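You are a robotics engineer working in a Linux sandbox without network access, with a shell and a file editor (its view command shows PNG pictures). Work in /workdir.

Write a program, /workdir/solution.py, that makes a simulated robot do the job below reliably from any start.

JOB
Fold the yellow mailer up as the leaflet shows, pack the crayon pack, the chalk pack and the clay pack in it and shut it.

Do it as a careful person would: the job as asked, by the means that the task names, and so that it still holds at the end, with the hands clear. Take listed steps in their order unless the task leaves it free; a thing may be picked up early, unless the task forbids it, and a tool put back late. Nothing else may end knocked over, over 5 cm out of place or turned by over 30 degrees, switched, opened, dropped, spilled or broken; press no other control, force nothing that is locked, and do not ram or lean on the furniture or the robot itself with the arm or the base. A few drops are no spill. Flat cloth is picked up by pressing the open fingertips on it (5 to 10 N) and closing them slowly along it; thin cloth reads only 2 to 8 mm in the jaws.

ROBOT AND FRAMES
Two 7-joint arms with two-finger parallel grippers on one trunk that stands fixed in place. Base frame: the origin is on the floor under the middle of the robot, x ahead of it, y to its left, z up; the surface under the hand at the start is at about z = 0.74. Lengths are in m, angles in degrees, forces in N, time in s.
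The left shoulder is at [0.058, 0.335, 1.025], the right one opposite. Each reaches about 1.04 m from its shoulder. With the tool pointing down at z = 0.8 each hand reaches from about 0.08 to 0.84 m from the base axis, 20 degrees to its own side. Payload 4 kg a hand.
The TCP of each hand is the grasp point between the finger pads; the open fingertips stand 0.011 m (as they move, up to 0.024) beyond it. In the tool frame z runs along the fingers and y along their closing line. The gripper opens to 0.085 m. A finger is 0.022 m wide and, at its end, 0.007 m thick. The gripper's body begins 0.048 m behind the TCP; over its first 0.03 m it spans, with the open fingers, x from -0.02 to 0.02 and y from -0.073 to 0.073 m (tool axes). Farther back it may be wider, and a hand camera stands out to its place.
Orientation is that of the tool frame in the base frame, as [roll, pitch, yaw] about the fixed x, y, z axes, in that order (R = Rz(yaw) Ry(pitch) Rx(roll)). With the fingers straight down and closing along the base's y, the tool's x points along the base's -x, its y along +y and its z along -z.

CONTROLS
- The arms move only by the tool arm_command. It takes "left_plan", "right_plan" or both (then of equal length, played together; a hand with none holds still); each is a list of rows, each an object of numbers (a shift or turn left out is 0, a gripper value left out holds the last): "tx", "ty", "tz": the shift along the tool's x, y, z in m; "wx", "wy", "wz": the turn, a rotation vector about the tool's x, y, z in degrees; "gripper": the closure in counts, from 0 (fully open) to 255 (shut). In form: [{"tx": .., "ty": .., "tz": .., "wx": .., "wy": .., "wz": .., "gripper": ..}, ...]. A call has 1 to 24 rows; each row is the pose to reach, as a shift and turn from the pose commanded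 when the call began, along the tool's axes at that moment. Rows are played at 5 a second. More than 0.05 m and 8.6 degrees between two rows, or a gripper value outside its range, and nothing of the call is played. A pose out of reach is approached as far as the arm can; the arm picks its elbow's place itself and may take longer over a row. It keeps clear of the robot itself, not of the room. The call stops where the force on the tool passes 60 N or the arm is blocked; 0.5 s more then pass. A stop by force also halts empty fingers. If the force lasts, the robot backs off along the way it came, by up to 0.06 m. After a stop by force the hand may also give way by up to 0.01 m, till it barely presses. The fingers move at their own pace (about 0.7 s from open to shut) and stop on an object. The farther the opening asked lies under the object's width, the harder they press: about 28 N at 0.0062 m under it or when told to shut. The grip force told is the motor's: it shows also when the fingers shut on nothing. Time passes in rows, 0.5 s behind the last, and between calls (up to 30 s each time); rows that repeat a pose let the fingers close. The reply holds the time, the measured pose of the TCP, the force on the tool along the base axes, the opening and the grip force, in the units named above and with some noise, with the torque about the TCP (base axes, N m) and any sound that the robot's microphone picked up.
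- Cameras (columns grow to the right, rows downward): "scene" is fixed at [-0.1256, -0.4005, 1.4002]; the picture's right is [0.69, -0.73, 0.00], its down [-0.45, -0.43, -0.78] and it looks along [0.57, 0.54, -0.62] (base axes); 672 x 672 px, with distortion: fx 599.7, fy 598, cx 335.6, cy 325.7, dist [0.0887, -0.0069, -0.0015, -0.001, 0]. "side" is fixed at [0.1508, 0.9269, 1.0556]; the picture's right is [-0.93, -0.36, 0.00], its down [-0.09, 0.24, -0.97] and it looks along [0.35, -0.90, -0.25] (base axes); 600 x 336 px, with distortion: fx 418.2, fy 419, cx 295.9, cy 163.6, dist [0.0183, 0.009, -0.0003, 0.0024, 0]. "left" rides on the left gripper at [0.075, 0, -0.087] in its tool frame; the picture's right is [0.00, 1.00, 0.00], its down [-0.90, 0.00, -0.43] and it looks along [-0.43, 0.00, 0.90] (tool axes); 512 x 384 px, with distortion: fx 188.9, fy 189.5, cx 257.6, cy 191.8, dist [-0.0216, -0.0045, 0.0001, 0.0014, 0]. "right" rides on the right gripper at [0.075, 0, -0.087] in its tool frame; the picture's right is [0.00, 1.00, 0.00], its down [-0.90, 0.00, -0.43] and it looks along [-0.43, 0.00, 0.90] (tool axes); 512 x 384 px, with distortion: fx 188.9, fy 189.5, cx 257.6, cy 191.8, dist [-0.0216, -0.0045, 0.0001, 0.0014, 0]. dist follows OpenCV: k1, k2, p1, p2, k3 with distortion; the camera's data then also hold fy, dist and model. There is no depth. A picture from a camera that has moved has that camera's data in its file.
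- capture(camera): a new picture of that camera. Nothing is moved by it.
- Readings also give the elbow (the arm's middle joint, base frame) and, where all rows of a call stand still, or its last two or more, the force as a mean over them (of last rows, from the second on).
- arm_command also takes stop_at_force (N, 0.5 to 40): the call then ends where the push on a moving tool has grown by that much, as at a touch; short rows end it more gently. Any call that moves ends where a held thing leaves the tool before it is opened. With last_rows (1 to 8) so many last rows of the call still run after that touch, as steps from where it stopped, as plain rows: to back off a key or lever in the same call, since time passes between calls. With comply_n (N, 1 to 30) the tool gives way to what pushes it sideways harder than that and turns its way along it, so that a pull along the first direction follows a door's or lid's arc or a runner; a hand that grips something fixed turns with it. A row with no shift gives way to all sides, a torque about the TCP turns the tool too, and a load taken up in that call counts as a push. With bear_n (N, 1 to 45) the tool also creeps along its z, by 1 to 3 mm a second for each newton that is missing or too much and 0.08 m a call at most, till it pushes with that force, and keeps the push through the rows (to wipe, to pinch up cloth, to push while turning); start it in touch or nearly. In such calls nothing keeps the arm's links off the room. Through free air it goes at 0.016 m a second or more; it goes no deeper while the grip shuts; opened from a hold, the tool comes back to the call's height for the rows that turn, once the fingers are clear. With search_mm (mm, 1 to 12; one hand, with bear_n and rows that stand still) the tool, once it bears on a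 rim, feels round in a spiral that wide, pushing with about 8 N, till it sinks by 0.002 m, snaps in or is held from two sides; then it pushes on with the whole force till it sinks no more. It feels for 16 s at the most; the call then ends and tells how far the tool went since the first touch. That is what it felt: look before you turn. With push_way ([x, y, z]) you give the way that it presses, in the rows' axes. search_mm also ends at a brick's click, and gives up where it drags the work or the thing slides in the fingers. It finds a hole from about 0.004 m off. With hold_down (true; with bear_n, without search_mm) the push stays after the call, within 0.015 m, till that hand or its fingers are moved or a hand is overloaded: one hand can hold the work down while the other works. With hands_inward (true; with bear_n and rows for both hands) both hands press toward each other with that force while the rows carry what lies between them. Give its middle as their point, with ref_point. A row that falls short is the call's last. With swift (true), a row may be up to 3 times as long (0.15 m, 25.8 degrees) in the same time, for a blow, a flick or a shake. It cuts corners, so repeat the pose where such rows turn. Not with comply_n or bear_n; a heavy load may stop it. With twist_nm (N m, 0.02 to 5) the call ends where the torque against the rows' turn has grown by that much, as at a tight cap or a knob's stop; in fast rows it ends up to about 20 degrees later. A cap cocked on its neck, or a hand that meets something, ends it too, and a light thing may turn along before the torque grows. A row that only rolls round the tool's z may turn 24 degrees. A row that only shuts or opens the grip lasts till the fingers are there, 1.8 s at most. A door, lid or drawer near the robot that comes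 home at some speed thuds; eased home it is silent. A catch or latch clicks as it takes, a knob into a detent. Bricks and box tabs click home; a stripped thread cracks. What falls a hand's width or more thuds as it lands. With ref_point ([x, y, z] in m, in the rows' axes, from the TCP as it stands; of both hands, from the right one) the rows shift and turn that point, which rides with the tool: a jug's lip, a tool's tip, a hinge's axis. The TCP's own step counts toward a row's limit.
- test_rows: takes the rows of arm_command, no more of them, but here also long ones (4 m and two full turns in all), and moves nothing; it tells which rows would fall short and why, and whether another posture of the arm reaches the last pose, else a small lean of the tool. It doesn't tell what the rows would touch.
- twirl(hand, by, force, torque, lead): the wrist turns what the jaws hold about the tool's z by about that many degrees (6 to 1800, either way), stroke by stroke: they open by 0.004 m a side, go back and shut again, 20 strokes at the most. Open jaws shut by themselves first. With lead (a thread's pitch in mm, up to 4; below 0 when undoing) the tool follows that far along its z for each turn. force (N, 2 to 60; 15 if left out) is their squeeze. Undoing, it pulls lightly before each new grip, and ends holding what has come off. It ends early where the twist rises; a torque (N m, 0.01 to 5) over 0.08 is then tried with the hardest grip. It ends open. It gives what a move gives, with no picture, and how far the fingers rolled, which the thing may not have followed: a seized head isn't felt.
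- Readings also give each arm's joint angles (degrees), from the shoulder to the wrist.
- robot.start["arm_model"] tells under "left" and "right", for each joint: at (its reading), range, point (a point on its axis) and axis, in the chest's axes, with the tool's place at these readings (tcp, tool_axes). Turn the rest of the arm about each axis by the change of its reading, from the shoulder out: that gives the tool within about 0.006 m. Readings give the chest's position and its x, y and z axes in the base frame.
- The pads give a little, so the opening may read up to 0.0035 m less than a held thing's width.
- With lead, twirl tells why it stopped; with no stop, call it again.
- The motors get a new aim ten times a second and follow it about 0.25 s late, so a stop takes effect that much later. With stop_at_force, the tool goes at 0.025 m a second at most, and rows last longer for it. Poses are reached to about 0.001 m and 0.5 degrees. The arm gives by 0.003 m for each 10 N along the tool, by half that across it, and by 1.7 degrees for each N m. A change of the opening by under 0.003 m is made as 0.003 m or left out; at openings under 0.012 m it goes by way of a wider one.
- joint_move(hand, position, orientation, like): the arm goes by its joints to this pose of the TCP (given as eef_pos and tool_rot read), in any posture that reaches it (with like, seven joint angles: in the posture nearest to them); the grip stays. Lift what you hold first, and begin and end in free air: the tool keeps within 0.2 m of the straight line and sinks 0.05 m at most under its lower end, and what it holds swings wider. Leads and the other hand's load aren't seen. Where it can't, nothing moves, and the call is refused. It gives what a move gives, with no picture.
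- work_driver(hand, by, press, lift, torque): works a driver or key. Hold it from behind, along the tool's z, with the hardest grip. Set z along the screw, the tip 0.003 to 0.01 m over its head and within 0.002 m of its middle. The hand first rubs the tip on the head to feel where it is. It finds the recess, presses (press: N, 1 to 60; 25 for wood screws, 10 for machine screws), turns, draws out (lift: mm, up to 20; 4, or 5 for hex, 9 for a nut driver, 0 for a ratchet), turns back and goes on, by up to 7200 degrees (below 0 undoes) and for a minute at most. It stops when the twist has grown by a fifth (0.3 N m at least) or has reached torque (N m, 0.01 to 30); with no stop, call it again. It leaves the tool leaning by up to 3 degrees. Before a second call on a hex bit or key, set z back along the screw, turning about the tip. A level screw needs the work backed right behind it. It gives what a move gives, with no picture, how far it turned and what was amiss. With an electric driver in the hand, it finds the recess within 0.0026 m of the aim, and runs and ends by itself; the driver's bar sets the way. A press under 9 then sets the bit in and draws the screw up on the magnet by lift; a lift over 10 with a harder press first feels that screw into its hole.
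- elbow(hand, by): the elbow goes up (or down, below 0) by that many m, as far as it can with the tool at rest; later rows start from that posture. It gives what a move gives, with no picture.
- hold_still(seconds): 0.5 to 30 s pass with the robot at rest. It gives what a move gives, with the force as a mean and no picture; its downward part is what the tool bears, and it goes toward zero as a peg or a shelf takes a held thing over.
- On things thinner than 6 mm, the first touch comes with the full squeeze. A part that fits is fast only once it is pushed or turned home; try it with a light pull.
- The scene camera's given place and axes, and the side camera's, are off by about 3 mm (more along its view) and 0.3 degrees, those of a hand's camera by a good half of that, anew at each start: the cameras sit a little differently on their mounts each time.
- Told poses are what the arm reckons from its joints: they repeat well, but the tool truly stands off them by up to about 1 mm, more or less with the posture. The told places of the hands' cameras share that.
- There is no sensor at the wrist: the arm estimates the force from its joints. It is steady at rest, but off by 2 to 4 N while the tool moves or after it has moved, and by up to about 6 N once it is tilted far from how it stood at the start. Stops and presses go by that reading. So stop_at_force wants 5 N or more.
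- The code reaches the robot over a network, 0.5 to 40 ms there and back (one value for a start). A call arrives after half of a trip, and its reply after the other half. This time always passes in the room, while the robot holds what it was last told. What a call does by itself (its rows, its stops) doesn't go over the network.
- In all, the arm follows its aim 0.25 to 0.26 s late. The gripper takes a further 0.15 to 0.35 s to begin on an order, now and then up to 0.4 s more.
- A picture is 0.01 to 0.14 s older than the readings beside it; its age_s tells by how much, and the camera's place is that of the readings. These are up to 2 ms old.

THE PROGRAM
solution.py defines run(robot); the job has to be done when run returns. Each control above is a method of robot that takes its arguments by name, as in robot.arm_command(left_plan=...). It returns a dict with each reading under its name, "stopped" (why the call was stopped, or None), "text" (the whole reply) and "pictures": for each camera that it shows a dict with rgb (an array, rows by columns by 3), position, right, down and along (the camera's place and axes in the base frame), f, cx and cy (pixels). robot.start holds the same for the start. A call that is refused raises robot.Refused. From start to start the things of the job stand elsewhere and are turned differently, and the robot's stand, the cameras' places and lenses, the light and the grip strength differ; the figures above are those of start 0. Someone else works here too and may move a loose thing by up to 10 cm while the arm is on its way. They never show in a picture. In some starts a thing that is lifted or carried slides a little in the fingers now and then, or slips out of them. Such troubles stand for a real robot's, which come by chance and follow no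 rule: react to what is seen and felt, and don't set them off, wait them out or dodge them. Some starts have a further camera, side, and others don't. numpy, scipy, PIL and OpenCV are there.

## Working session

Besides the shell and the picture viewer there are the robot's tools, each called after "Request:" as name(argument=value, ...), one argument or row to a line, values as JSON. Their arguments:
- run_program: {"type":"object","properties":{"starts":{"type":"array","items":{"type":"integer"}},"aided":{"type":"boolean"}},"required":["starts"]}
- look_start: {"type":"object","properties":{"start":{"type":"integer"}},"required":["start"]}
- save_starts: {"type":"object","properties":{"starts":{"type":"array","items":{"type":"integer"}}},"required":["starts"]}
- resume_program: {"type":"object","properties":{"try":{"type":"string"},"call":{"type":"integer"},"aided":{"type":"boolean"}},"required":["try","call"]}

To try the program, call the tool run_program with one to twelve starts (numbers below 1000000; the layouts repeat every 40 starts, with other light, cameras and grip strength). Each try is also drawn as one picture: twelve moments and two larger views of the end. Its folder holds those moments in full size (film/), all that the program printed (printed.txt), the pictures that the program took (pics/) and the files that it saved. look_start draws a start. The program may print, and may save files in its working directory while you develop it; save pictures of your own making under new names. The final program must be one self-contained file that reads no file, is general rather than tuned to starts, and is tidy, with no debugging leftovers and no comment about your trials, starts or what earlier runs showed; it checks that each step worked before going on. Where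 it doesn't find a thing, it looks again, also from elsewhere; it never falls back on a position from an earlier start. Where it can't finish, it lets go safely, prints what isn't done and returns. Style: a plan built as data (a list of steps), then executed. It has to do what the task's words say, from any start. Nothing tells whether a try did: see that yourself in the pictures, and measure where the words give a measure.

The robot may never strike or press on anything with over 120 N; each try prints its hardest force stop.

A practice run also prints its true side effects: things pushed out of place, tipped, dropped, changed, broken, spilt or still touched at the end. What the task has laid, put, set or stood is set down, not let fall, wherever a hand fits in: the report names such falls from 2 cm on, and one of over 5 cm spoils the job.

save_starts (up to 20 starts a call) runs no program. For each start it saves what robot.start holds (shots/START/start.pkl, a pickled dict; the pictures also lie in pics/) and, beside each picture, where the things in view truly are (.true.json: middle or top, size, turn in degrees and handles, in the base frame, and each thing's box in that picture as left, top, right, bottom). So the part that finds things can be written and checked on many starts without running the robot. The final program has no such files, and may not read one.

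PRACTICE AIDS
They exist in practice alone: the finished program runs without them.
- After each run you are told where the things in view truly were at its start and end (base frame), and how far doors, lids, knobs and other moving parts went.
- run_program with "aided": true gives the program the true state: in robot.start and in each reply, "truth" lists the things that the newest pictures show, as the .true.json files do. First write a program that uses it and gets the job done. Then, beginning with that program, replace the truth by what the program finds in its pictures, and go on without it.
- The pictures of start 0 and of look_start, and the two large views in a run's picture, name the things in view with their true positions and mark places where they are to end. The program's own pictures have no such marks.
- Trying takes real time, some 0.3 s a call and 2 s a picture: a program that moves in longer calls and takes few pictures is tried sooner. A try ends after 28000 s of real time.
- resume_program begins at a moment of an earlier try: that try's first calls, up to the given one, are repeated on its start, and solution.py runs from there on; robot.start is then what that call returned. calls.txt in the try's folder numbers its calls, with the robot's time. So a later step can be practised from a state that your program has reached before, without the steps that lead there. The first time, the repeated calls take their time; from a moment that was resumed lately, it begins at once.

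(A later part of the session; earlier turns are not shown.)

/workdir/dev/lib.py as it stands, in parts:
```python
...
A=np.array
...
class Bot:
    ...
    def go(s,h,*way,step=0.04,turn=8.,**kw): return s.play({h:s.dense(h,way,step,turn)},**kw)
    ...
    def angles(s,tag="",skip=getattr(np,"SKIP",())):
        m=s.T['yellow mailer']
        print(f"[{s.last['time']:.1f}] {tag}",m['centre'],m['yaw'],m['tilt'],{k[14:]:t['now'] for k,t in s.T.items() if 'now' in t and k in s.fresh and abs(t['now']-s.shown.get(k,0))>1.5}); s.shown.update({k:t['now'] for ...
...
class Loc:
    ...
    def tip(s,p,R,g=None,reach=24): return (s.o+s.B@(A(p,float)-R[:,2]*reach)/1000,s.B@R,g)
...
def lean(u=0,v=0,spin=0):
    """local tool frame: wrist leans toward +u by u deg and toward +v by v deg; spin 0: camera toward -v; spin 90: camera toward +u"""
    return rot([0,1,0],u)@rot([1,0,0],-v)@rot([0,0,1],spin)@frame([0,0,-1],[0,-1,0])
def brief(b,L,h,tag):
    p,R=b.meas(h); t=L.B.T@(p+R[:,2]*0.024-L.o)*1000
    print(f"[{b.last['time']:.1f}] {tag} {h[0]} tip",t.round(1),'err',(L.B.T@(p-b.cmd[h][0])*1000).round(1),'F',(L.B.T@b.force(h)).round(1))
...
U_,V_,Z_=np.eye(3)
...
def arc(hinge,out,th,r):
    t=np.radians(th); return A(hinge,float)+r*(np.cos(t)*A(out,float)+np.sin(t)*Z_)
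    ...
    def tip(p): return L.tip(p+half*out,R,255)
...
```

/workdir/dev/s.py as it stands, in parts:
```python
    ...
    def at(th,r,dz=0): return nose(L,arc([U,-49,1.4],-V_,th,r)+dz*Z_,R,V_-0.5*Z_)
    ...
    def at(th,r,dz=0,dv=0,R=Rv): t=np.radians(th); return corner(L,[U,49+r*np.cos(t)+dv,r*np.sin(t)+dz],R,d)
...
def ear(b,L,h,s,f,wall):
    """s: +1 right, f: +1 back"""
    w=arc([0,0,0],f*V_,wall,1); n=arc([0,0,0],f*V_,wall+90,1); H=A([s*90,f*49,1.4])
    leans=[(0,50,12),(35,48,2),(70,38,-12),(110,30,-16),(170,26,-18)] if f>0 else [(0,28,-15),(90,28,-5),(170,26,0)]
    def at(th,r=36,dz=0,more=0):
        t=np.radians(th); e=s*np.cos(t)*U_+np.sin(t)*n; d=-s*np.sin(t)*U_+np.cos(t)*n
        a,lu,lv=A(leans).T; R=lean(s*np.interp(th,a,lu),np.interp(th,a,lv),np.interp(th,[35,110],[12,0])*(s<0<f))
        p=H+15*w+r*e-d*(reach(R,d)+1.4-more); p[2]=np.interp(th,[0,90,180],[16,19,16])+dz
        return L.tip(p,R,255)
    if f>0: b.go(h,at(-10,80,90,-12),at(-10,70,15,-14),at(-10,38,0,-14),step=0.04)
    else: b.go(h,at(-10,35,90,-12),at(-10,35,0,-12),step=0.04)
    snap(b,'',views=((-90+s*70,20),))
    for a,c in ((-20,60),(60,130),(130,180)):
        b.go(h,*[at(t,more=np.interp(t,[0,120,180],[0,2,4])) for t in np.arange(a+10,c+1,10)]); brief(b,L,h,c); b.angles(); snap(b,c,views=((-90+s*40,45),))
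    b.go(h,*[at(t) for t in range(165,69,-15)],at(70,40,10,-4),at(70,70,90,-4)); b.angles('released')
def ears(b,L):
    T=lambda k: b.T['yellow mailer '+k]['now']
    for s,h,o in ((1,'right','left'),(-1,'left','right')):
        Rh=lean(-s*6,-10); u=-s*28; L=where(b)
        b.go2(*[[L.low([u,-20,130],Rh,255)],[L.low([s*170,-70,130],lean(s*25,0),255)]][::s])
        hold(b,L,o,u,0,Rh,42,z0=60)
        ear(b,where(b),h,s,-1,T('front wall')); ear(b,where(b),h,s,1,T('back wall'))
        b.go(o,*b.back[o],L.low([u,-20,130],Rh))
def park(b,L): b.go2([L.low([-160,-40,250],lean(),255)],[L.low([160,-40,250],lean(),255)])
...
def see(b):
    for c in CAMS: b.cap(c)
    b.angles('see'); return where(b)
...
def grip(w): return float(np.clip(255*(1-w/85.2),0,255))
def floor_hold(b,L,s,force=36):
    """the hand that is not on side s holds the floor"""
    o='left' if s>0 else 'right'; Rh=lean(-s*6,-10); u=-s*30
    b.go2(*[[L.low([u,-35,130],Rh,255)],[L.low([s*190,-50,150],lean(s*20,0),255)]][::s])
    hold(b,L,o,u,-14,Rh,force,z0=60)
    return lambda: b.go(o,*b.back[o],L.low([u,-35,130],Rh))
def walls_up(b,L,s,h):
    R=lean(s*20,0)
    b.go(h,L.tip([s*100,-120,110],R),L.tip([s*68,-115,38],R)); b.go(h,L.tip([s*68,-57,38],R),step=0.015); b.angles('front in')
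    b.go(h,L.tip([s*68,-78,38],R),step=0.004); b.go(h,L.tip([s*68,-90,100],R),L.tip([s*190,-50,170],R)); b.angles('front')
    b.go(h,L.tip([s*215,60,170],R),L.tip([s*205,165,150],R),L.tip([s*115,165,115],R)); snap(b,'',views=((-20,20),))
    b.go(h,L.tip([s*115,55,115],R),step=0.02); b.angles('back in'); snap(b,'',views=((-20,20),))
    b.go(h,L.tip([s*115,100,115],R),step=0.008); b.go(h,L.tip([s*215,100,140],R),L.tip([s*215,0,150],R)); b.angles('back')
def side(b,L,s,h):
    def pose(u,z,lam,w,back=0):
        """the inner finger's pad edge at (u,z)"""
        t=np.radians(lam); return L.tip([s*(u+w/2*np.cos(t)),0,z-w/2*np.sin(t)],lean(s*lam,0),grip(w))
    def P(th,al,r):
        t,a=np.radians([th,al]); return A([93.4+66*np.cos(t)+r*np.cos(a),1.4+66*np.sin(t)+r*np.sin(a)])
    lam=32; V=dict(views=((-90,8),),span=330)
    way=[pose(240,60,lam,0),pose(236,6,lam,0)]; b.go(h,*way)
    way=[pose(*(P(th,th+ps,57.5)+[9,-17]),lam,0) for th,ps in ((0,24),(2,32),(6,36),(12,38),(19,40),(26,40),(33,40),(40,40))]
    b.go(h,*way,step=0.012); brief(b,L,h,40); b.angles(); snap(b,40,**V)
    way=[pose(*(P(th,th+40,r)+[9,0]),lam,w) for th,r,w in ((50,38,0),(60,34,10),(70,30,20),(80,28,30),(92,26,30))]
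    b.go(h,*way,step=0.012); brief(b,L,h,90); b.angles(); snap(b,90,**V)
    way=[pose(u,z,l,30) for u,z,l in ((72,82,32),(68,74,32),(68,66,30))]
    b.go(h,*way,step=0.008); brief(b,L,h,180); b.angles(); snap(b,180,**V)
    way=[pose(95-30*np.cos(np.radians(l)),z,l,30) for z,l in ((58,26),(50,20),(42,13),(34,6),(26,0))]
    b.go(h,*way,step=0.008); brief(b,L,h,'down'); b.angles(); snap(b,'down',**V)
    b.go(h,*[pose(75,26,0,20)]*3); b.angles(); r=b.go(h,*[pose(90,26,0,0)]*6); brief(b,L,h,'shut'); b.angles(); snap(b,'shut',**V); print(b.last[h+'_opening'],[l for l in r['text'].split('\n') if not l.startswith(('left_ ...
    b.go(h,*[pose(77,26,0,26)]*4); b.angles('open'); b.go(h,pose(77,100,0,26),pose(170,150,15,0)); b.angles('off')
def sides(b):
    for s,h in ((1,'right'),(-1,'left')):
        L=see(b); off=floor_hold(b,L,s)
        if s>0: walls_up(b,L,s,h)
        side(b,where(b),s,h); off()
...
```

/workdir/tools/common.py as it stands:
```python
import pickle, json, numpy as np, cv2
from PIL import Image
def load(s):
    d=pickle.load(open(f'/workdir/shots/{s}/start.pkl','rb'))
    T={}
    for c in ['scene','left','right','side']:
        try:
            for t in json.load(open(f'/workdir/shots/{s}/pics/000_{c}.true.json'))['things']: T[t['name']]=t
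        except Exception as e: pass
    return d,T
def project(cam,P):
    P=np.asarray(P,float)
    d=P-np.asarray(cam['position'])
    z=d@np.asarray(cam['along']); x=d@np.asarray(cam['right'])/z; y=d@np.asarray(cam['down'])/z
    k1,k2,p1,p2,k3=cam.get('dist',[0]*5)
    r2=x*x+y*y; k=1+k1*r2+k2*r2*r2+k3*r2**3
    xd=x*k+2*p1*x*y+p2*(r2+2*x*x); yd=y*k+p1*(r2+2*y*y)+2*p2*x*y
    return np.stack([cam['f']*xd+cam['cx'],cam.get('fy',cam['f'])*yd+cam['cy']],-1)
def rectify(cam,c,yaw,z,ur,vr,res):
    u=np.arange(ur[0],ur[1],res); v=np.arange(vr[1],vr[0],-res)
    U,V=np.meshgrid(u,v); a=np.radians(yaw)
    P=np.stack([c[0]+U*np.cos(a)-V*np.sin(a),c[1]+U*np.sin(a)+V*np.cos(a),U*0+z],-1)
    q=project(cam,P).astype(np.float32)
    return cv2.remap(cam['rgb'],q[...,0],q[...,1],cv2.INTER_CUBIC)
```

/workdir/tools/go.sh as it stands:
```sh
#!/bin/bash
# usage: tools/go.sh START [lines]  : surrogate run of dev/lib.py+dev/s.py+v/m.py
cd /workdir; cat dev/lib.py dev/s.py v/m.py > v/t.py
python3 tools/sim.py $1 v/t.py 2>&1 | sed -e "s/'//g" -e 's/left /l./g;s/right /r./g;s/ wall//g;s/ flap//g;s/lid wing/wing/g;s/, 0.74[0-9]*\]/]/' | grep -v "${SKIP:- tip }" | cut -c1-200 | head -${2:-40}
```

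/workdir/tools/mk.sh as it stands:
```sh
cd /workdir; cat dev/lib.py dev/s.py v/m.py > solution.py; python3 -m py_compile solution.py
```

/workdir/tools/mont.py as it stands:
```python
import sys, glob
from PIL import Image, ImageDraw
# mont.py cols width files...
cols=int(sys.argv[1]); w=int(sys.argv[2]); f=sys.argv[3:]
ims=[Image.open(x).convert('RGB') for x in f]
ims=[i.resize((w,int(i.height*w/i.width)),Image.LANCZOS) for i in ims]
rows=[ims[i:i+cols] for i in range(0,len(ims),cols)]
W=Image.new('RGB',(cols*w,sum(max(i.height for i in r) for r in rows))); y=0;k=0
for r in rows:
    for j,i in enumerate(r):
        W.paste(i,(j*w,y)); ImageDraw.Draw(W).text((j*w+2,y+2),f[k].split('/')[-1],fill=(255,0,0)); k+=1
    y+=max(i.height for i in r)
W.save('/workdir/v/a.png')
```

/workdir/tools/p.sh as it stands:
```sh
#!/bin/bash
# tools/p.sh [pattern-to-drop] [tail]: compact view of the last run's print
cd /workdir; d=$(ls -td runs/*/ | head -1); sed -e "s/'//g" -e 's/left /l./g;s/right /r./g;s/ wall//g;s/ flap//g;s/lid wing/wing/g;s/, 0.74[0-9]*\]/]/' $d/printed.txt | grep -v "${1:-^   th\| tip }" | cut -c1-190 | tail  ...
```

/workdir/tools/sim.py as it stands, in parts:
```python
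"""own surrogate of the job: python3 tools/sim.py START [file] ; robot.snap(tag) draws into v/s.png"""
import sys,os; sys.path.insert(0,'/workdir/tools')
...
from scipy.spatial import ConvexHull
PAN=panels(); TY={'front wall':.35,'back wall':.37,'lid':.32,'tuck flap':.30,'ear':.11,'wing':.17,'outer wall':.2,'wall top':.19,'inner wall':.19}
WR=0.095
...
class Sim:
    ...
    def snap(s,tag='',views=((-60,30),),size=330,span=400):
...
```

View /workdir/runs/026_start34/film.png

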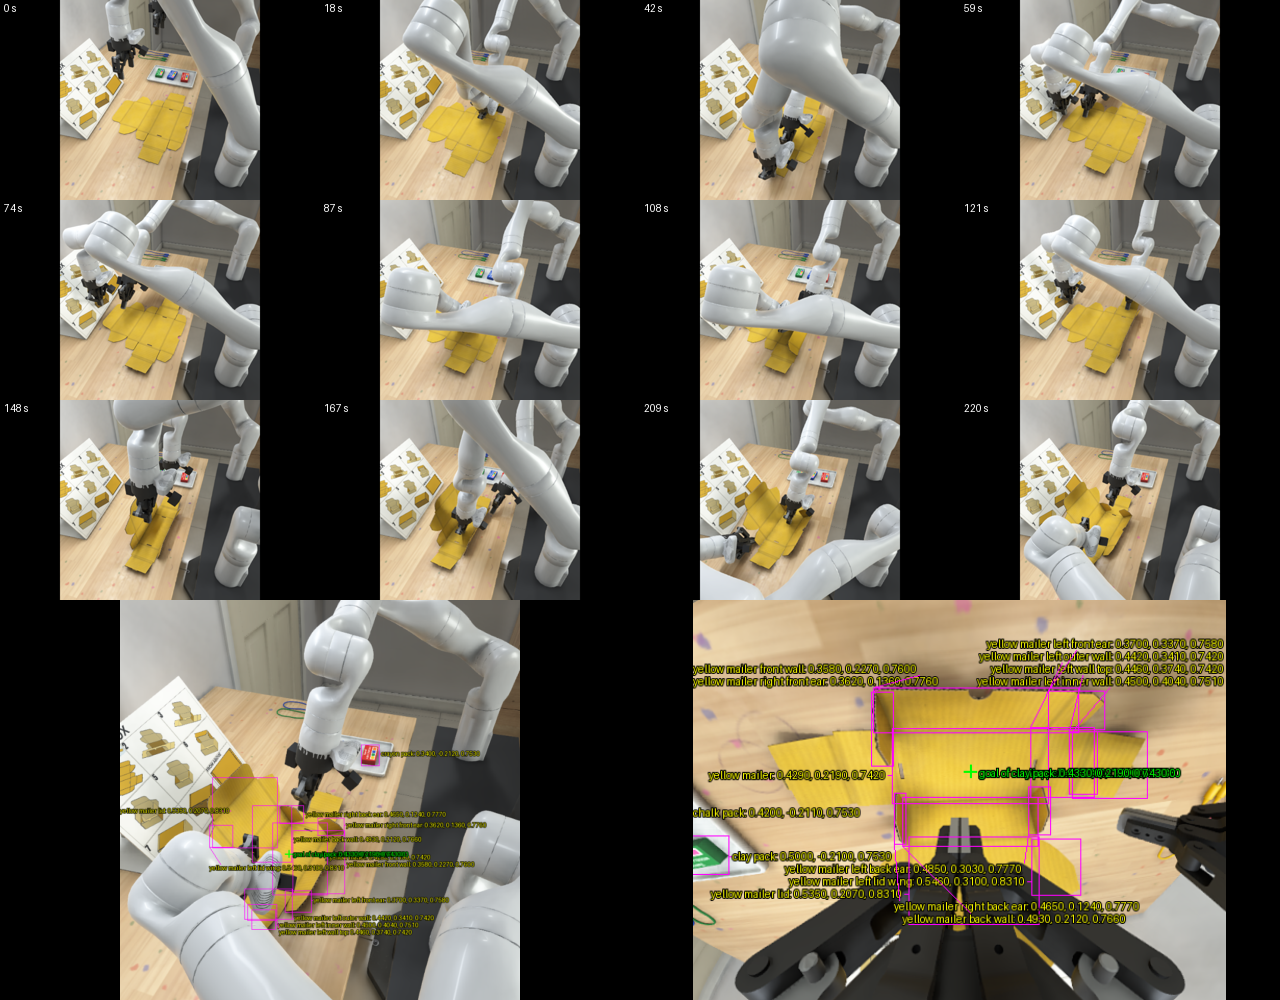

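```bash
cd /workdir; python3 - <<'E'
s=open('dev/s.py').read()
s=s.replace("else: b.go(h,at(-10,35,90,-12),at(-10,35,0,-12),step=0.04)","else: b.go(h,at(-10,35,90,-48),at(-10,35,0,-44),at(-10,35,0,-12),step=0.04)")
s=s.replace("def ears(b,L):","def ears(b,L,first=0):").replace("""for s,h,o in ((1,'right','left'),(-1,'left','right')):
        Rh=lean(-s*6,-10); u=-s*28""","""for s,h,o in ((1,'right','left'),(-1,'left','right'))[first:]:
        Rh=lean(-s*6,-10); u=-s*28""")
open('dev/s.py','w').write(s)
E
cat > v/m.py <<'E'
CAMS=('scene','left','right')
def run(robot):
    b=Bot(robot); L=see(b); ears(b,L,1); L=see(b)
    off=floor_hold(b,L,1); L=see(b); walls_up(b,L,1,'right'); L=see(b); side(b,L,1,'right'); see(b)
E
tools/mk.sh
```

```text
(no output)
```

Request:
resume_program(
  try="026_start34",
  call=137,
  aided=true,
)

```text
start 34: the program ran to its end; ended at 261 s after 51 calls; force stops 0; side effects: kit box is still touched; picture: runs/027_start34/film.png
truly, at the start (base frame, m): yellow mailer middle [0.352, 0.158, 0.741], turned -92.0 degrees; crayon pack middle [0.34, -0.212, 0.753], turned -85.0 degrees; yellow mailer inside top [0.356, 0.158, 0.743], turned -92.0 degrees; chalk pack middle [0.42, -0.211, 0.753], turned -94.0 degrees; clay pack middle [0.5, -0.21, 0.753], turned -86.0 degrees; yellow mailer lid middle [0.507, 0.152, 0.741], turned to -0.0 degrees (shut 90.0, open 0.0); yellow mailer tuck flap middle [0.58, 0.149, 0.741], turned to -0.0 degrees (shut 90.0, open 0.0); yellow mailer left lid wing middle [0.511, 0.255, 0.741], turned to 0.0 degrees (shut 90.0, open 0.0); yellow mailer back wall middle [0.43, 0.155, 0.741], turned to -0.0 degrees (shut 90.0, open 0.0); yellow mailer right lid wing middle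 [0.503, 0.049, 0.741], turned to 0.0 degrees (shut 90.0, open 0.0); yellow mailer left back ear middle [0.433, 0.266, 0.741], turned to 0.0 degrees (shut 90.0, open 0.0); art goods tray middle [0.42, -0.211, 0.747], turned -89.0 degrees; mailer leaflet middle [0.758, 0.158, 0.873], turned -86.0 degrees; yellow mailer right back ear middle [0.425, 0.044, 0.741], turned to 0.0 degrees (shut 90.0, open 0.0); green plug middle [0.527, -0.377, 0.746], turned -90.0 degrees; yellow mailer left outer wall middle [0.356, 0.281, 0.741], turned to -0.0 degrees (shut 90.0, open 0.0)
truly, at the end (base frame, m): yellow mailer middle [0.424, 0.204, 0.741], turned -93.0 degrees; crayon pack middle [0.34, -0.212, 0.753], turned -85.0 degrees; yellow mailer inside top [0.428, 0.204, 0.743], turned -93.0 degrees; chalk pack middle [0.42, -0.211, 0.753], turned -94.0 degrees; clay pack middle [0.5, -0.21, 0.753], turned -86.0 degrees; yellow mailer left front ear middle [0.393, 0.299, 0.774], turned to 82.1 degrees (shut 90.0, open 0.0); yellow mailer right inner wall middle [0.418, 0.09, 0.812], turned to 72.7 degrees (shut 90.0, open 0.0); yellow mailer front wall middle [0.367, 0.207, 0.77], turned to 74.4 degrees (shut 90.0, open 0.0); yellow mailer left back ear middle [0.475, 0.291, 0.777], turned to 90.2 degrees (shut 90.0, open 0.0); yellow mailer left outer wall middle [0.431, 0.327, 0.742], turned to 0.0 degrees (shut 90.0, open 0.0); yellow mailer right wall top middle [0.417, 0.071, 0.789], turned to 13.9 degrees (shut 90.0, open 0.0); yellow mailer right front ear middle [0.383, 0.115, 0.774], turned to 86.4 degrees (shut 90.0, open 0.0); yellow mailer back wall middle [0.489, 0.201, 0.766], turned to 56.7 degrees (shut 90.0, open 0.0); yellow mailer right back ear middle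 [0.465, 0.111, 0.777], turned to 88.3 degrees (shut 90.0, open 0.0); yellow mailer right outer wall middle [0.418, 0.092, 0.764], turned to 49.4 degrees (shut 90.0, open 0.0); yellow mailer left wall top middle [0.432, 0.36, 0.742], turned to 0.7 degrees (shut 90.0, open 0.0)
truly, parts that move: yellow mailer lid turns from 90 (shut) to 0 (open) degrees: -0 at the start, -0 to 13.9 on the way, 0.2 at the end; yellow mailer tuck flap turns from 90 (shut) to 0 (open) degrees: -0 at the start, -0 to 31.2 on the way, 19.3 at the end; yellow mailer left lid wing turns from 90 (shut) to 0 (open) degrees: 0 at the start, 0 to 0.1 on the way, 0.1 at the end; yellow mailer back wall turns from 90 (shut) to 0 (open) degrees: -0 at the start, -0 to 145.4 on the way, 56.7 at the end; yellow mailer right lid wing turns from 90 (shut) to 0 (open) degrees: 0 at the start, 0 to 0.4 on the way, 0.3 at the end; yellow mailer left back ear turns from 90 (shut) to 0 (open) degrees: 0 at the start, -17.7 to 172 on the way, 90.2 at the end; yellow mailer right back ear turns from 90 (shut) to 0 (open) degrees: 0 at the start, -17.7 to 172 on the way, 88.3 at the end; yellow mailer left outer wall turns from 90 (shut) to 0 (open) degrees: -0 at the start, -0 to 0.1 on the way, 0 at the end
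.1  18. ] err [ 1.  -0.6  0.4] F [-3.  -1.2  0.6]
[213.5]  [0.428, 0.221, 0.741] -95.0 0 {'back wall': 72.1, 'left back ear': 145.7}
[215.1] 180 l tip [-53.1  50.8  15.4] err [ 0.8 -0.6 -0.6] F [-3.  -2.1  1.3]
[215.1]  [0.428, 0.22, 0.741] -95.0 0 {'back wall': 33.9, 'left back ear': 172.0}
[217.8] released [0.428, 0.22, 0.741] -95.0 0 {'back wall': 55.8, 'left back ear': 90.4}
[220.3] see [0.428, 0.22, 0.741] -95.0 0 {}
[226.7] hold l tip [-29.  -14.    4.1] err [ 3.2  1.6 12.9] F [-2. -1. 35.]
[226.7] see [0.428, 0.22, 0.741] -95.0 0 {}
[230.7] front in [0.428, 0.22, 0.741] -95.0 0 {'front wall': 92.8}
[234.9] front [0.428, 0.22, 0.741] -95.0 0 {'front wall': 74.6}
[240.5] back in [0.428, 0.22, 0.741] -95.0 0 {}
[243.9] back [0.428, 0.22, 0.741] -95.0 0 {}
[243.9] see [0.428, 0.22, 0.741] -95.0 0 {}
[249.3] 40 r tip [163.2  -0.7  84.5] err [ 0.3 -0.7  1.1] F [-2.1 -0.7  1. ]
[249.3]  [0.428, 0.22, 0.741] -95.0 0 {'right inner wall': 41.5, 'right wall top': 12.2, 'right outer wall': 28.4}
[251.3] 90 r tip [95.2 -1.1 80.1] err [-0.2 -1.2  1.4] F [ 0.4 -1.5  0.4]
[251.3]  [0.428, 0.22, 0.741] -95.0 0 {'right inner wall': 70.3, 'right outer wall': 62.8}
[252.8] 180 r tip [81.4 -0.6 62.2] err [ 0.4 -0.6  3.7] F [-1.5  0.5  5.7]
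[252.8]  [0.428, 0.22, 0.741] -95.0 0 {'right inner wall': 85.4, 'right wall top': 9.0, 'right outer wall': 83.8}
[254.9] down r tip [79.2 -0.  32.5] err [-0.7 -0.1  6.5] F [ 2.4 -1.7 10.7]
[254.9]  [0.428, 0.22, 0.741] -95.0 0 {'right front ear': 93.5, 'right back ear': 91.5, 'right inner wall': 123.3, 'right wall top': 27.4, 'right outer wall': 91.3}
[256.0]  [0.428, 0.22, 0.741] -95.0 0 {'right front ear': 89.7, 'right back ear': 89.7, 'right inner wall': 126.4}
[257.7] shut r tip [82.8 -0.4 32.5] err [-6.8 -0.6  6.5] F [-12.9   1.8   7.9]
[257.7]  [0.428, 0.22, 0.741] -95.0 0 {'right wall top': 30.1}
0.0347 ['time: 257.7', "right joints allow a turn about the tool's z of: [330.0, -90.0]"]
STOP stopped in row 1 (right hand): the held thing left the tool; the commanded pose is now the measured one
[259.6] open [0.424, 0.204, 0.741] -93.0 0 {'right inner wall': 117.5, 'right wall top': 21.4, 'right outer wall': 88.3, 'left front ear': 82.1}
STOP stopped in row 2 (right hand): the held thing left the tool; the commanded pose is now the measured one
[261.1] off [0.424, 0.204, 0.741] -93.0 0 {'right front ear': 86.4, 'right inner wall': 72.7, 'right wall top': 13.9, 'right outer wall': 49.4}
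[261.1] see [0.424, 0.204, 0.741] -93.0 0 {}
```

```bash
cd /workdir; tools/p.sh "xxx" 200 | sed -n 1,12p; tail -32 runs/027_start34/calls.txt | tr '\n' ';' | sed 's/ s arm_command//g'; ls runs/027_start34/pics | tail -12
```

```text
[189.2] see [0.428, 0.22] -95.0 0 {r.front ear: 89.1, r.back ear: 88.8, r.inner: 18.4, front: 57.9, back: 58.5, tuck: 19.3}
[196.2] hold r tip [28.5 -0.5  4.4] err [-4.3  4.2 20.5] F [ 1.2  1.3 25.1]
[200.3] 60 l tip [-119.5  -36.9   18.7] err [ 0.6 -0.4  0.6] F [-3.1 -1.5 -1.8]
[200.3]  [0.428, 0.221] -95.0 0 {front: 78.8, l.front ear: 46.4, l.inner: 18.2, l.back ear: -5.5}
[202.2] 130 l tip [-73.2 -29.2  17.8] err [ 0.6 -0.5  0.1] F [-1.9 -1.2 -0.1]
[202.2]  [0.428, 0.221] -95.0 0 {front: 70.8, l.front ear: 149.0}
[203.8] 180 l tip [-53.1 -48.4  17.6] err [0.8 1.6 1.5] F [-5.   2.1  2.5]
[203.8]  [0.428, 0.221] -95.0 0 {front: 33.7, l.front ear: 172.0}
[207.3] released [0.428, 0.221] -95.0 0 {front: 57.3, l.front ear: 90.9}
[211.6] 60 l tip [-119.    36.5   17. ] err [ 1.1  0.3 -1. ] F [-2.6  0.7  0.4]
[211.6]  [0.428, 0.221] -95.0 0 {back: 82.2, l.back ear: 49.1}
[213.5] 130 l tip [-70.6  29.1  18. ] err [ 1.  -0.6  0.4] F [-3.  -1.2  0.6]
157 220.4 s capture;158 220.4 s capture;159 222.8;160 224.4;161 225.8;162 226.7;163 226.7 s capture;164 226.8 s capture;165 226.8 s capture;166 229.3;167 230.7;168 232.4;169 234.9;170 238.0;171 240.5;172 242.2;173 243.9;174 244.0 s capture;175 244.0 s capture;176 244.1 s capture;177 245.6;178 249.3;179 251.3;180 252.8;181 254.9;182 256.0;183 257.7;184 259.6;185 261.1;186 261.1 s capture;187 261.2 s capture;188 261.2 s capture;207_scene.json
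207_scene.png
208_left.json
208_left.png
209_right.json
209_right.png
220_scene.json
220_scene.png
221_left.json
221_left.png
222_right.json
222_right.png
```

View /workdir/runs/027_start34/film.png

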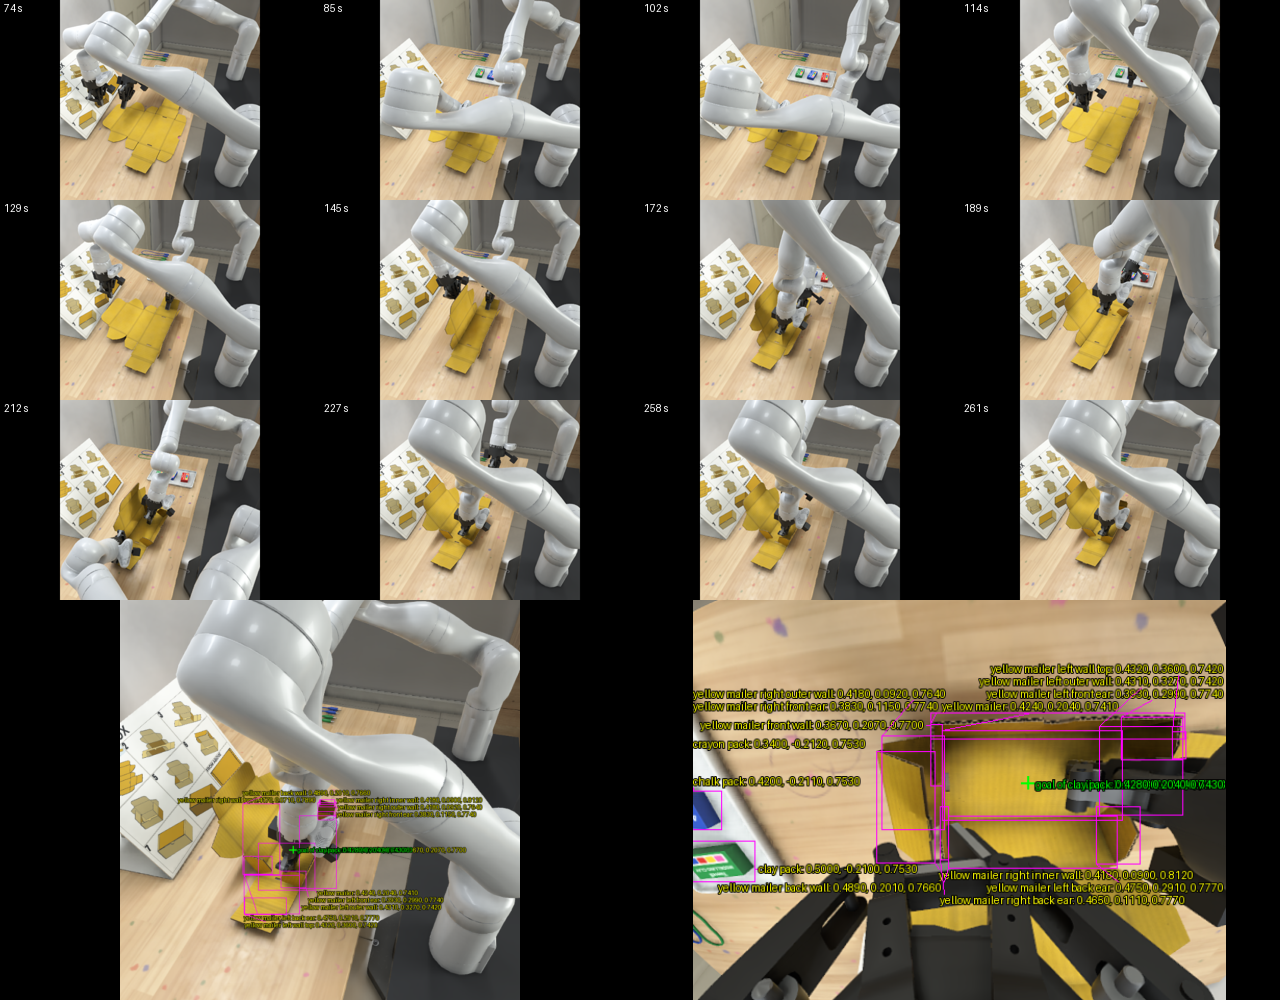

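```bash
cd /workdir
cat > v/m.py <<'E'
CAMS=('scene','left','right')
def run(robot):
    b=Bot(robot); print(robot.start['text']); L=see(b)
E
tools/mk.sh
```

```text
(no output)
```

Request:
resume_program(
  try="027_start34",
  call=183,
  aided=true,
)

```text
start 34: the program ran to its end; ended at 258 s after 3 calls; force stops 0; side effects: kit box is still touched; kit box right inner is still touched; kit box right roll is still touched; picture: runs/028_start34/film.png
truly, at the start (base frame, m): yellow mailer middle [0.352, 0.158, 0.741], turned -92.0 degrees; crayon pack middle [0.34, -0.212, 0.753], turned -85.0 degrees; yellow mailer inside top [0.356, 0.158, 0.743], turned -92.0 degrees; chalk pack middle [0.42, -0.211, 0.753], turned -94.0 degrees; clay pack middle [0.5, -0.21, 0.753], turned -86.0 degrees; yellow mailer lid middle [0.507, 0.152, 0.741], turned to -0.0 degrees (shut 90.0, open 0.0); yellow mailer tuck flap middle [0.58, 0.149, 0.741], turned to -0.0 degrees (shut 90.0, open 0.0); yellow mailer left lid wing middle [0.511, 0.255, 0.741], turned to 0.0 degrees (shut 90.0, open 0.0); yellow mailer back wall middle [0.43, 0.155, 0.741], turned to -0.0 degrees (shut 90.0, open 0.0); yellow mailer right lid wing middle [0.503, 0.049, 0.741], turned to 0.0 degrees (shut 90.0, open 0.0); yellow mailer left back ear middle [0.433, 0.266, 0.741], turned to 0.0 degrees (shut 90.0, open 0.0); art goods tray middle [0.42, -0.211, 0.747], turned -89.0 degrees; mailer leaflet middle [0.758, 0.158, 0.873], turned -86.0 degrees; yellow mailer right back ear middle [0.425, 0.044, 0.741], turned to 0.0 degrees (shut 90.0, open 0.0); green plug middle [0.527, -0.377, 0.746], turned -90.0 degrees; yellow mailer left outer wall middle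 [0.356, 0.281, 0.741], turned to -0.0 degrees (shut 90.0, open 0.0)
truly, at the end (base frame, m): yellow mailer middle [0.428, 0.22, 0.741], turned -95.0 degrees; crayon pack middle [0.34, -0.212, 0.753], turned -85.0 degrees; yellow mailer inside top [0.432, 0.22, 0.743], turned -95.0 degrees; chalk pack middle [0.42, -0.211, 0.753], turned -94.0 degrees; clay pack middle [0.5, -0.21, 0.753], turned -86.0 degrees; yellow mailer right wall top middle [0.42, 0.129, 0.804], turned to 30.1 degrees (shut 90.0, open 0.0); yellow mailer right inner wall middle [0.421, 0.142, 0.78], turned to 125.9 degrees (shut 90.0, open 0.0); yellow mailer right outer wall middle [0.419, 0.127, 0.771], turned to 90.2 degrees (shut 90.0, open 0.0); yellow mailer right front ear middle [0.384, 0.133, 0.774], turned to 89.6 degrees (shut 90.0, open 0.0); yellow mailer front wall middle [0.371, 0.225, 0.77], turned to 74.2 degrees (shut 90.0, open 0.0); yellow mailer right back ear middle [0.466, 0.126, 0.777], turned to 89.7 degrees (shut 90.0, open 0.0); yellow mailer left front ear middle [0.4, 0.312, 0.774], turned to 90.8 degrees (shut 90.0, open 0.0); yellow mailer left back ear middle [0.483, 0.305, 0.777], turned to 90.4 degrees (shut 90.0, open 0.0); yellow mailer back wall middle [0.493, 0.214, 0.766], turned to 56.4 degrees (shut 90.0, open 0.0); yellow mailer left outer wall middle [0.439, 0.342, 0.742], turned to 0.0 degrees (shut 90.0, open 0.0); yellow mailer right lid wing middle [0.526, 0.107, 0.83], turned to 0.3 degrees (shut 90.0, open 0.0)
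truly, parts that move: yellow mailer lid turns from 90 (shut) to 0 (open) degrees: -0 at the start, -0 to 0.5 on the way, 0.2 at the end; yellow mailer tuck flap turns from 90 (shut) to 0 (open) degrees: -0 at the start, -0 to 19.3 on the way, 19.3 at the end; yellow mailer left lid wing turns from 90 (shut) to 0 (open) degrees: 0 at the start, 0 to 0.1 on the way, 0.1 at the end; yellow mailer back wall turns from 90 (shut) to 0 (open) degrees: -0 at the start, -0 to 82.2 on the way, 56.4 at the end; yellow mailer right lid wing turns from 90 (shut) to 0 (open) degrees: 0 at the start, 0 to 0.3 on the way, 0.3 at the end; yellow mailer left back ear turns from 90 (shut) to 0 (open) degrees: 0 at the start, -5.5 to 172 on the way, 90.4 at the end; yellow mailer right back ear turns from 90 (shut) to 0 (open) degrees: 0 at the start, 0 to 91.5 on the way, 89.7 at the end; yellow mailer left outer wall turns from 90 (shut) to 0 (open) degrees: -0 at the start, -0 to 0.1 on the way, 0 at the end
time: 257.7
left_eef_pos: [0.4123, 0.2529, 0.7677]
left_tool_rot: [-173.6, 10.0, 175.9]
left_ft_force: [-0.7, 1.7, 34.8]
left_mean force: [-0.7, 1.71, 34.73]
left_ft_torque: [-0.31, 0.1, -0.07]
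left_opening: 0.0
left_gripper_force: 32.8
left_joint angles: [-28.3, 46.3, -50.8, 131.9, 85.4, 28.6, 94.3]
left_elbow: [0.321, 0.4791, 1.3191]
right_eef_pos: [0.42, 0.1372, 0.7966]
right_tool_rot: [179.1, 0.5, 175.0]
right_ft_force: [2.9, 12.7, 7.9]
right_mean force: [3.14, 12.38, 7.9]
right_ft_torque: [0.11, 0.04, 0.06]
right_opening: 0.0347
right_gripper_force: 22.2
right_joint angles: [24.9, 69.3, -66.4, 72.6, 62.8, 74.5, 85.3]
right_elbow: [0.4189, -0.1731, 1.1789]
right joints allow a turn about the tool's z of: [330.0, -90.0]
chest position: [-0.0005, 0.0001, 1.025]
chest axes: [[1.0, 0.0, 0.0005], [0.0, 1.0, 0.0], [-0.0005, 0.0, 1.0]]
[257.7] see [0.428, 0.22, 0.741] -95.0 0 {'right wall top': 30.1, 'right inner wall': 125.9, 'right outer wall': 90.2, 'right front ear': 89.6, 'front wall': 74.2, 'right back ear': 89.7, 'left front ear': 90.8, 'left back ear': 90.4, 'back wall': 56.4}
```

```bash
cd /workdir; ls runs/028_start34/pics | tail; python3 tools/mont.py 2 640 $(ls runs/028_start34/pics/*right.png | tail -1) $(ls runs/028_start34/pics/*left.png | tail -1)
```

```text
221_scene.json
221_scene.png
222_left.json
222_left.png
223_right.json
223_right.png
```

View /workdir/v/a.png

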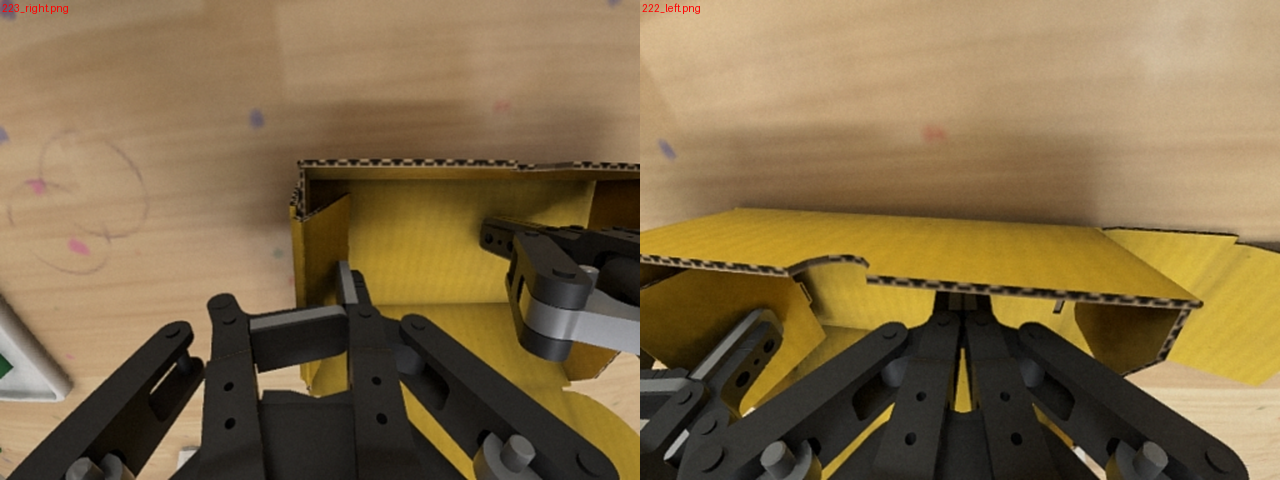

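```bash
cd /workdir
python3 - <<'E'
s=open('tools/sim.py').read()
s=s.replace("'wall top':.19,'inner wall':.19","'wall top':.23,'inner wall':.17")
open('tools/sim.py','w').write(s)
s=open('dev/s.py').read()
a=s.index("def side(b,L,s,h):"); e=s.index("def sides(b):")
s=s[:a]+'''def side1(b,L,s,h):
    def pose(u,z,lam=32): return L.tip([s*u,0,z],lean(s*lam,0),255)
    def P(th,al,r):
        t,a=np.radians([th,al]); return A([93.4+66*np.cos(t)+r*np.cos(a),1.4+66*np.sin(t)+r*np.sin(a)])
    V=dict(views=((-90,8),),span=330)
    b.go(h,pose(240,60),pose(236,6))
    b.go(h,*[pose(*(P(th,th+ps,57.5)+[9,-17])) for th,ps in ((0,24),(2,32),(6,36),(12,38),(19,40),(26,40),(33,40),(40,40))],step=0.012); brief(b,L,h,40); b.angles(); snap(b,40,**V)
    b.go(h,*[pose(*(P(th,th+40,r)+[9,0])) for th,r in ((50,38),(60,34),(70,30),(80,28),(92,26))],step=0.012); brief(b,L,h,90); b.angles(); snap(b,90,**V)
    b.go(h,pose(70,80,25),pose(58,68,18),step=0.01); brief(b,L,h,180); b.angles(); snap(b,180,**V)
    b.go(h,pose(54,55,12),pose(56,42,10),step=0.008); brief(b,L,h,220); b.angles(); snap(b,220,**V)
    b.go(h,pose(58,68,18),pose(70,85,25),pose(95,105),pose(140,120),step=0.015); b.angles('released'); snap(b,'rest',**V)
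def side2(b,L,s,h):
    V=dict(views=((-90,8),),span=330)
    def pose(th,r,lam,w,back=0,gap=1.4):
        """the outer finger's pad edge on the outer wall, r from its crease"""
        R=lean(s*lam,0); t=np.radians(lam); p=arc([s*93.4,0,1.4],s*U_,th,r)+arc([0,0,0],s*U_,th-90,gap)
        return L.tip(p+w/2*A([-s*np.cos(t),0,np.sin(t)])-back*R[:,2],R,grip(w),-33+np.sqrt(57.5**2-(w/2-5.7)**2))
    b.go(h,pose(30,58,55,52,60)); snap(b,'in',**V); b.go(h,pose(30,56,55,52),step=0.015); brief(b,L,h,30); b.angles(); snap(b,30,**V)
    b.go(h,pose(50,52,48,52),pose(70,50,38,52),step=0.012); brief(b,L,h,70); b.angles(); snap(b,70,**V)
    b.go(h,pose(88,46,26,48),step=0.012); brief(b,L,h,90); b.angles(); snap(b,90,**V)
    b.go(h,pose(90,34,12,38),pose(90,24,0,28),step=0.008); brief(b,L,h,'down'); b.angles(); snap(b,'down',**V)
    b.go(h,pose(90,24,0,18),pose(90,24,0,18),pose(90,24,0,18)); b.angles(); snap(b,18,**V)
    p=pose(90,24,0,9); r=b.go(h,*[(p[0],p[1],255)]*5); brief(b,L,h,'shut'); b.angles(); snap(b,'shut',**V); print(b.last[h+'_opening'],told(r))
    return pose
def told(r): return [l for l in r['text'].split('\\n') if not l.startswith(('left','right','chest','time'))]
'''+s[e:]
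s=s.replace("""L.tip([s*205,165,150],R),L.tip([s*115,165,115],R)); snap(b,'',views=((-20,20),))
    b.go(h,L.tip([s*115,55,115],R),step=0.02); b.angles('back in'); snap(b,'',views=((-20,20),))
    b.go(h,L.tip([s*115,100,115],R),step=0.008); b.go(h,L.tip([s*215,100,140],R),L.tip([s*215,0,150],R)); b.angles('back')""",
"""L.tip([s*205,160,130],R),L.tip([s*122,160,98],R))
    b.go(h,L.tip([s*122,100,98],R),L.tip([s*122,55,108],R),step=0.02); b.angles('back in'); snap(b,'',views=((-20,20),))
    b.go(h,L.tip([s*122,100,104],R),step=0.008); b.go(h,L.tip([s*215,100,140],R),L.tip([s*215,0,150],R)); b.angles('back')""")
open('dev/s.py','w').write(s)
E
cat > v/m.py <<'E'
CAMS=('scene',)
SIM=dict(box=(0.428,0.22,-95),fold={'front wall':72,'back wall':62,'ear':90,'inner wall':18.5,'tuck flap':19})
def run(robot):
    b=Bot(robot); L=see(b); park(b,L); off=floor_hold(b,L,1); walls_up(b,L,1,'right')
    side1(b,L,1,'right'); side2(b,L,1,'right')
E
tools/go.sh 34 50
```

```text
[0.2] see [0.428, 0.22] -95.0 0.0 {front: 72.0, back: 62.0, tuck: 19.0, r.front ear: 90.0, r.back ear: 90.0, r.inner: 18.5, l.front ear: 90.0, l.back ear: 90.0, l.inner: 18.5}
[8.2] front in [0.428, 0.2202] -94.9 0.1 {front: 92.2, back: 67.2}
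[11.2] front [0.4279, 0.2204] -94.9 0.1 {front: 77.9}
   ## call 11 [] {r:wedge>r.wing: 1.6}
[14.8] back in [0.4278, 0.2205] -95.0 0.0 {back: 91.0, lid: 2.3, r.wing: 2.6}
   ## call 12 [] {r:wedge>r.wing: 1.9}
[17.8] back [0.4277, 0.2206] -95.0 0.1 {back: 67.2, lid: 0.1, r.wing: 0.1}
   ## call 15 [] {r:wedge>r.inner: 1.4}
[22.6]  [0.4277, 0.2208] -95.0 0.0 {}
[24.9]  [0.4277, 0.2209] -95.0 0.1 {}
[26.0]  [0.4277, 0.2209] -95.0 0.1 {}
[27.1]  [0.4277, 0.221] -95.0 0.0 {}
[29.6] released [0.4277, 0.221] -95.0 0.1 {}
[31.8]  [0.4277, 0.2211] -95.0 0.1 {}
[32.9]  [0.4277, 0.2211] -95.0 0.0 {}
[33.6]  [0.4277, 0.2211] -95.0 0.0 {}
[34.7]  [0.4277, 0.2211] -95.0 0.1 {}
[35.6]  [0.4277, 0.2211] -95.0 0.0 {}
[36.9]  [0.4262, 0.2204] -95.9 0.0 {}
0.0027099512411487593 []
sim 26 calls 37 s; real 8 hardest 33
```

View /workdir/v/s.png

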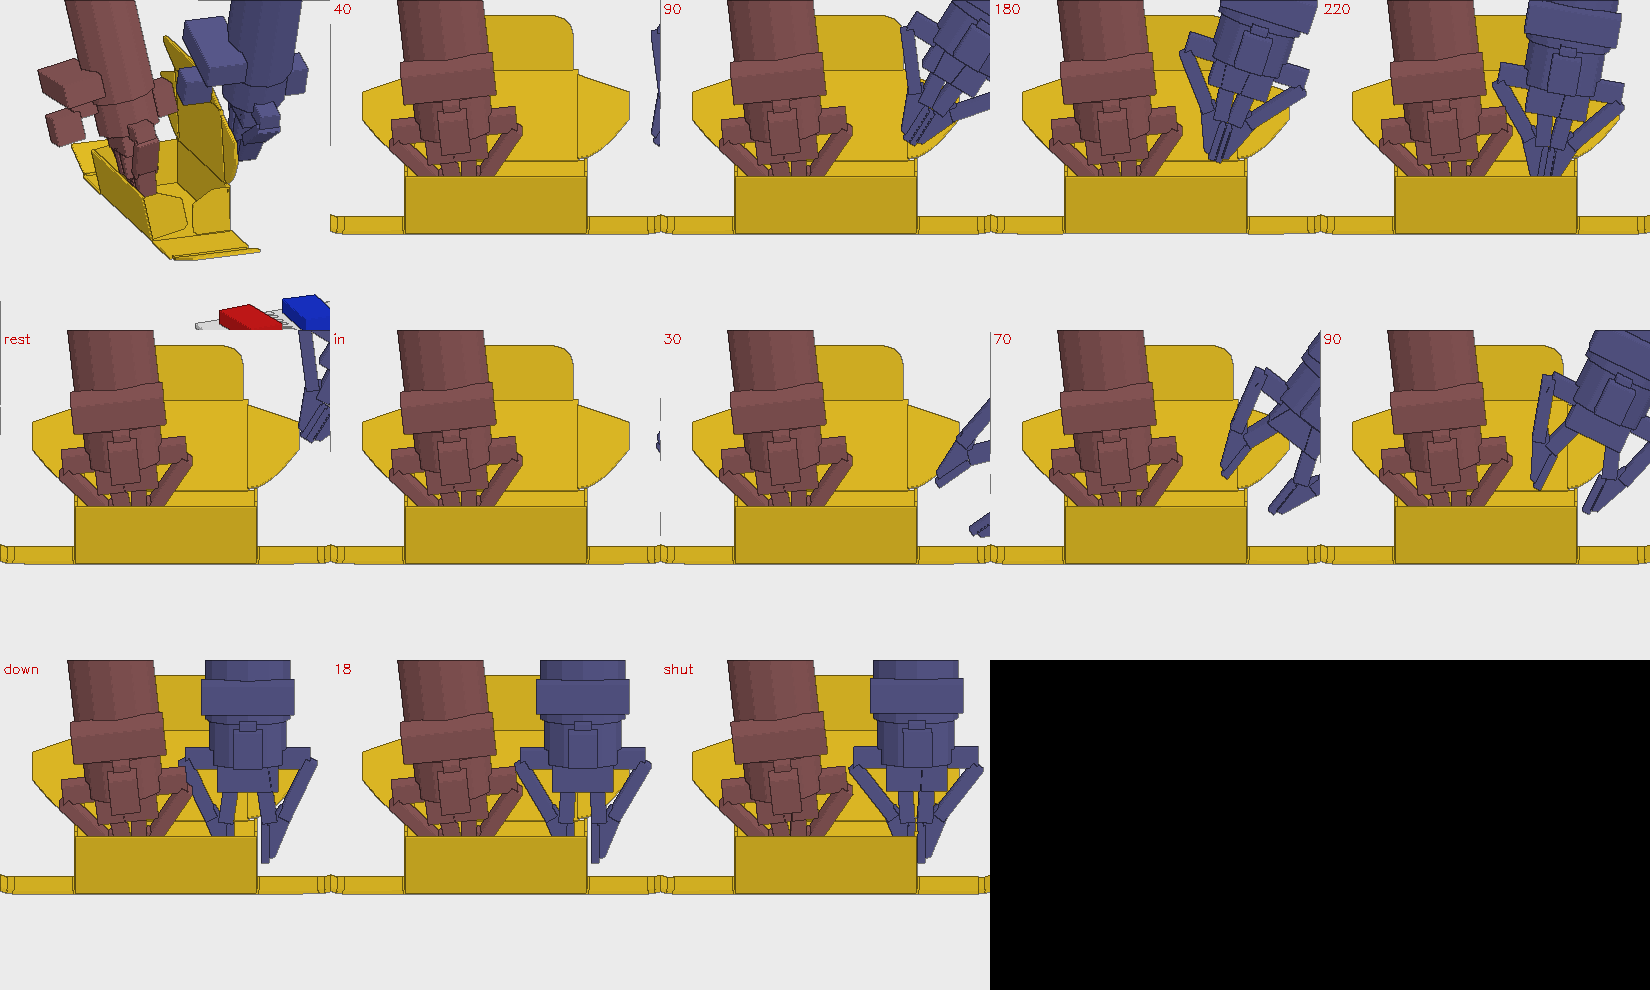

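```bash
cd /workdir; python3 - <<'E'
s=open('dev/s.py').read()
s=s.replace("b.go(h,pose(240,60),pose(236,6))","b.go(h,pose(240,60),pose(236,4.8),pose(222,4.8))")
s=s.replace("+[9,-17])) for th,ps in ((0,24),(2,32)","+[8,-20])) for th,ps in ((0,25),(2,32)")
open('dev/s.py','w').write(s)
E
sed -i 's/ walls_up(b,L,1,.right.)//' v/m.py; tools/go.sh 34 50
```

```text
[0.2] see [0.428, 0.22] -95.0 0.0 {front: 72.0, back: 62.0, tuck: 19.0, r.front ear: 90.0, r.back ear: 90.0, r.inner: 18.5, l.front ear: 90.0, l.back ear: 90.0, l.inner: 18.5}
   ## call 7 [] {r:wedge>r.inner: 4.4}
[10.4]  [0.4276, 0.2204] -95.1 0.0 {back: 66.9, r.outer: 26.3, r.wall top: 9.3, r.inner: 47.8}
   ## call 8 [] {r:wedge>r.inner: 0.2}
[12.7]  [0.4275, 0.2205] -95.1 0.1 {r.outer: 16.4, r.wall top: -0.0, r.inner: 29.7}
[13.8]  [0.4275, 0.2205] -95.1 0.1 {}
[14.9]  [0.4275, 0.2206] -95.1 0.0 {}
[17.4] released [0.4275, 0.2207] -95.1 0.0 {}
   ## call 13 [] {r:wedge>r.inner: 53.1}
[19.6]  [0.4274, 0.2208] -95.2 0.0 {r.outer: -0.0, r.inner: 121.5}
   ## call 14 [] {r:wedge>r.inner: 20.0}
[20.7]  [0.4272, 0.2207] -95.3 0.1 {r.outer: 3.0, r.wall top: 7.2}
   ## call 15 [] {r:wedge>r.inner: 5.4}
[21.4]  [0.4272, 0.2207] -95.3 0.0 {r.outer: 16.5, r.wall top: -0.2, r.inner: 61.9}
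[22.5]  [0.4272, 0.2208] -95.3 0.1 {}
[23.4]  [0.4272, 0.2208] -95.3 0.0 {}
[24.7]  [0.4256, 0.22] -96.3 0.0 {}
0.0026738494869825574 []
sim 18 calls 25 s; real 5 hardest 60
```

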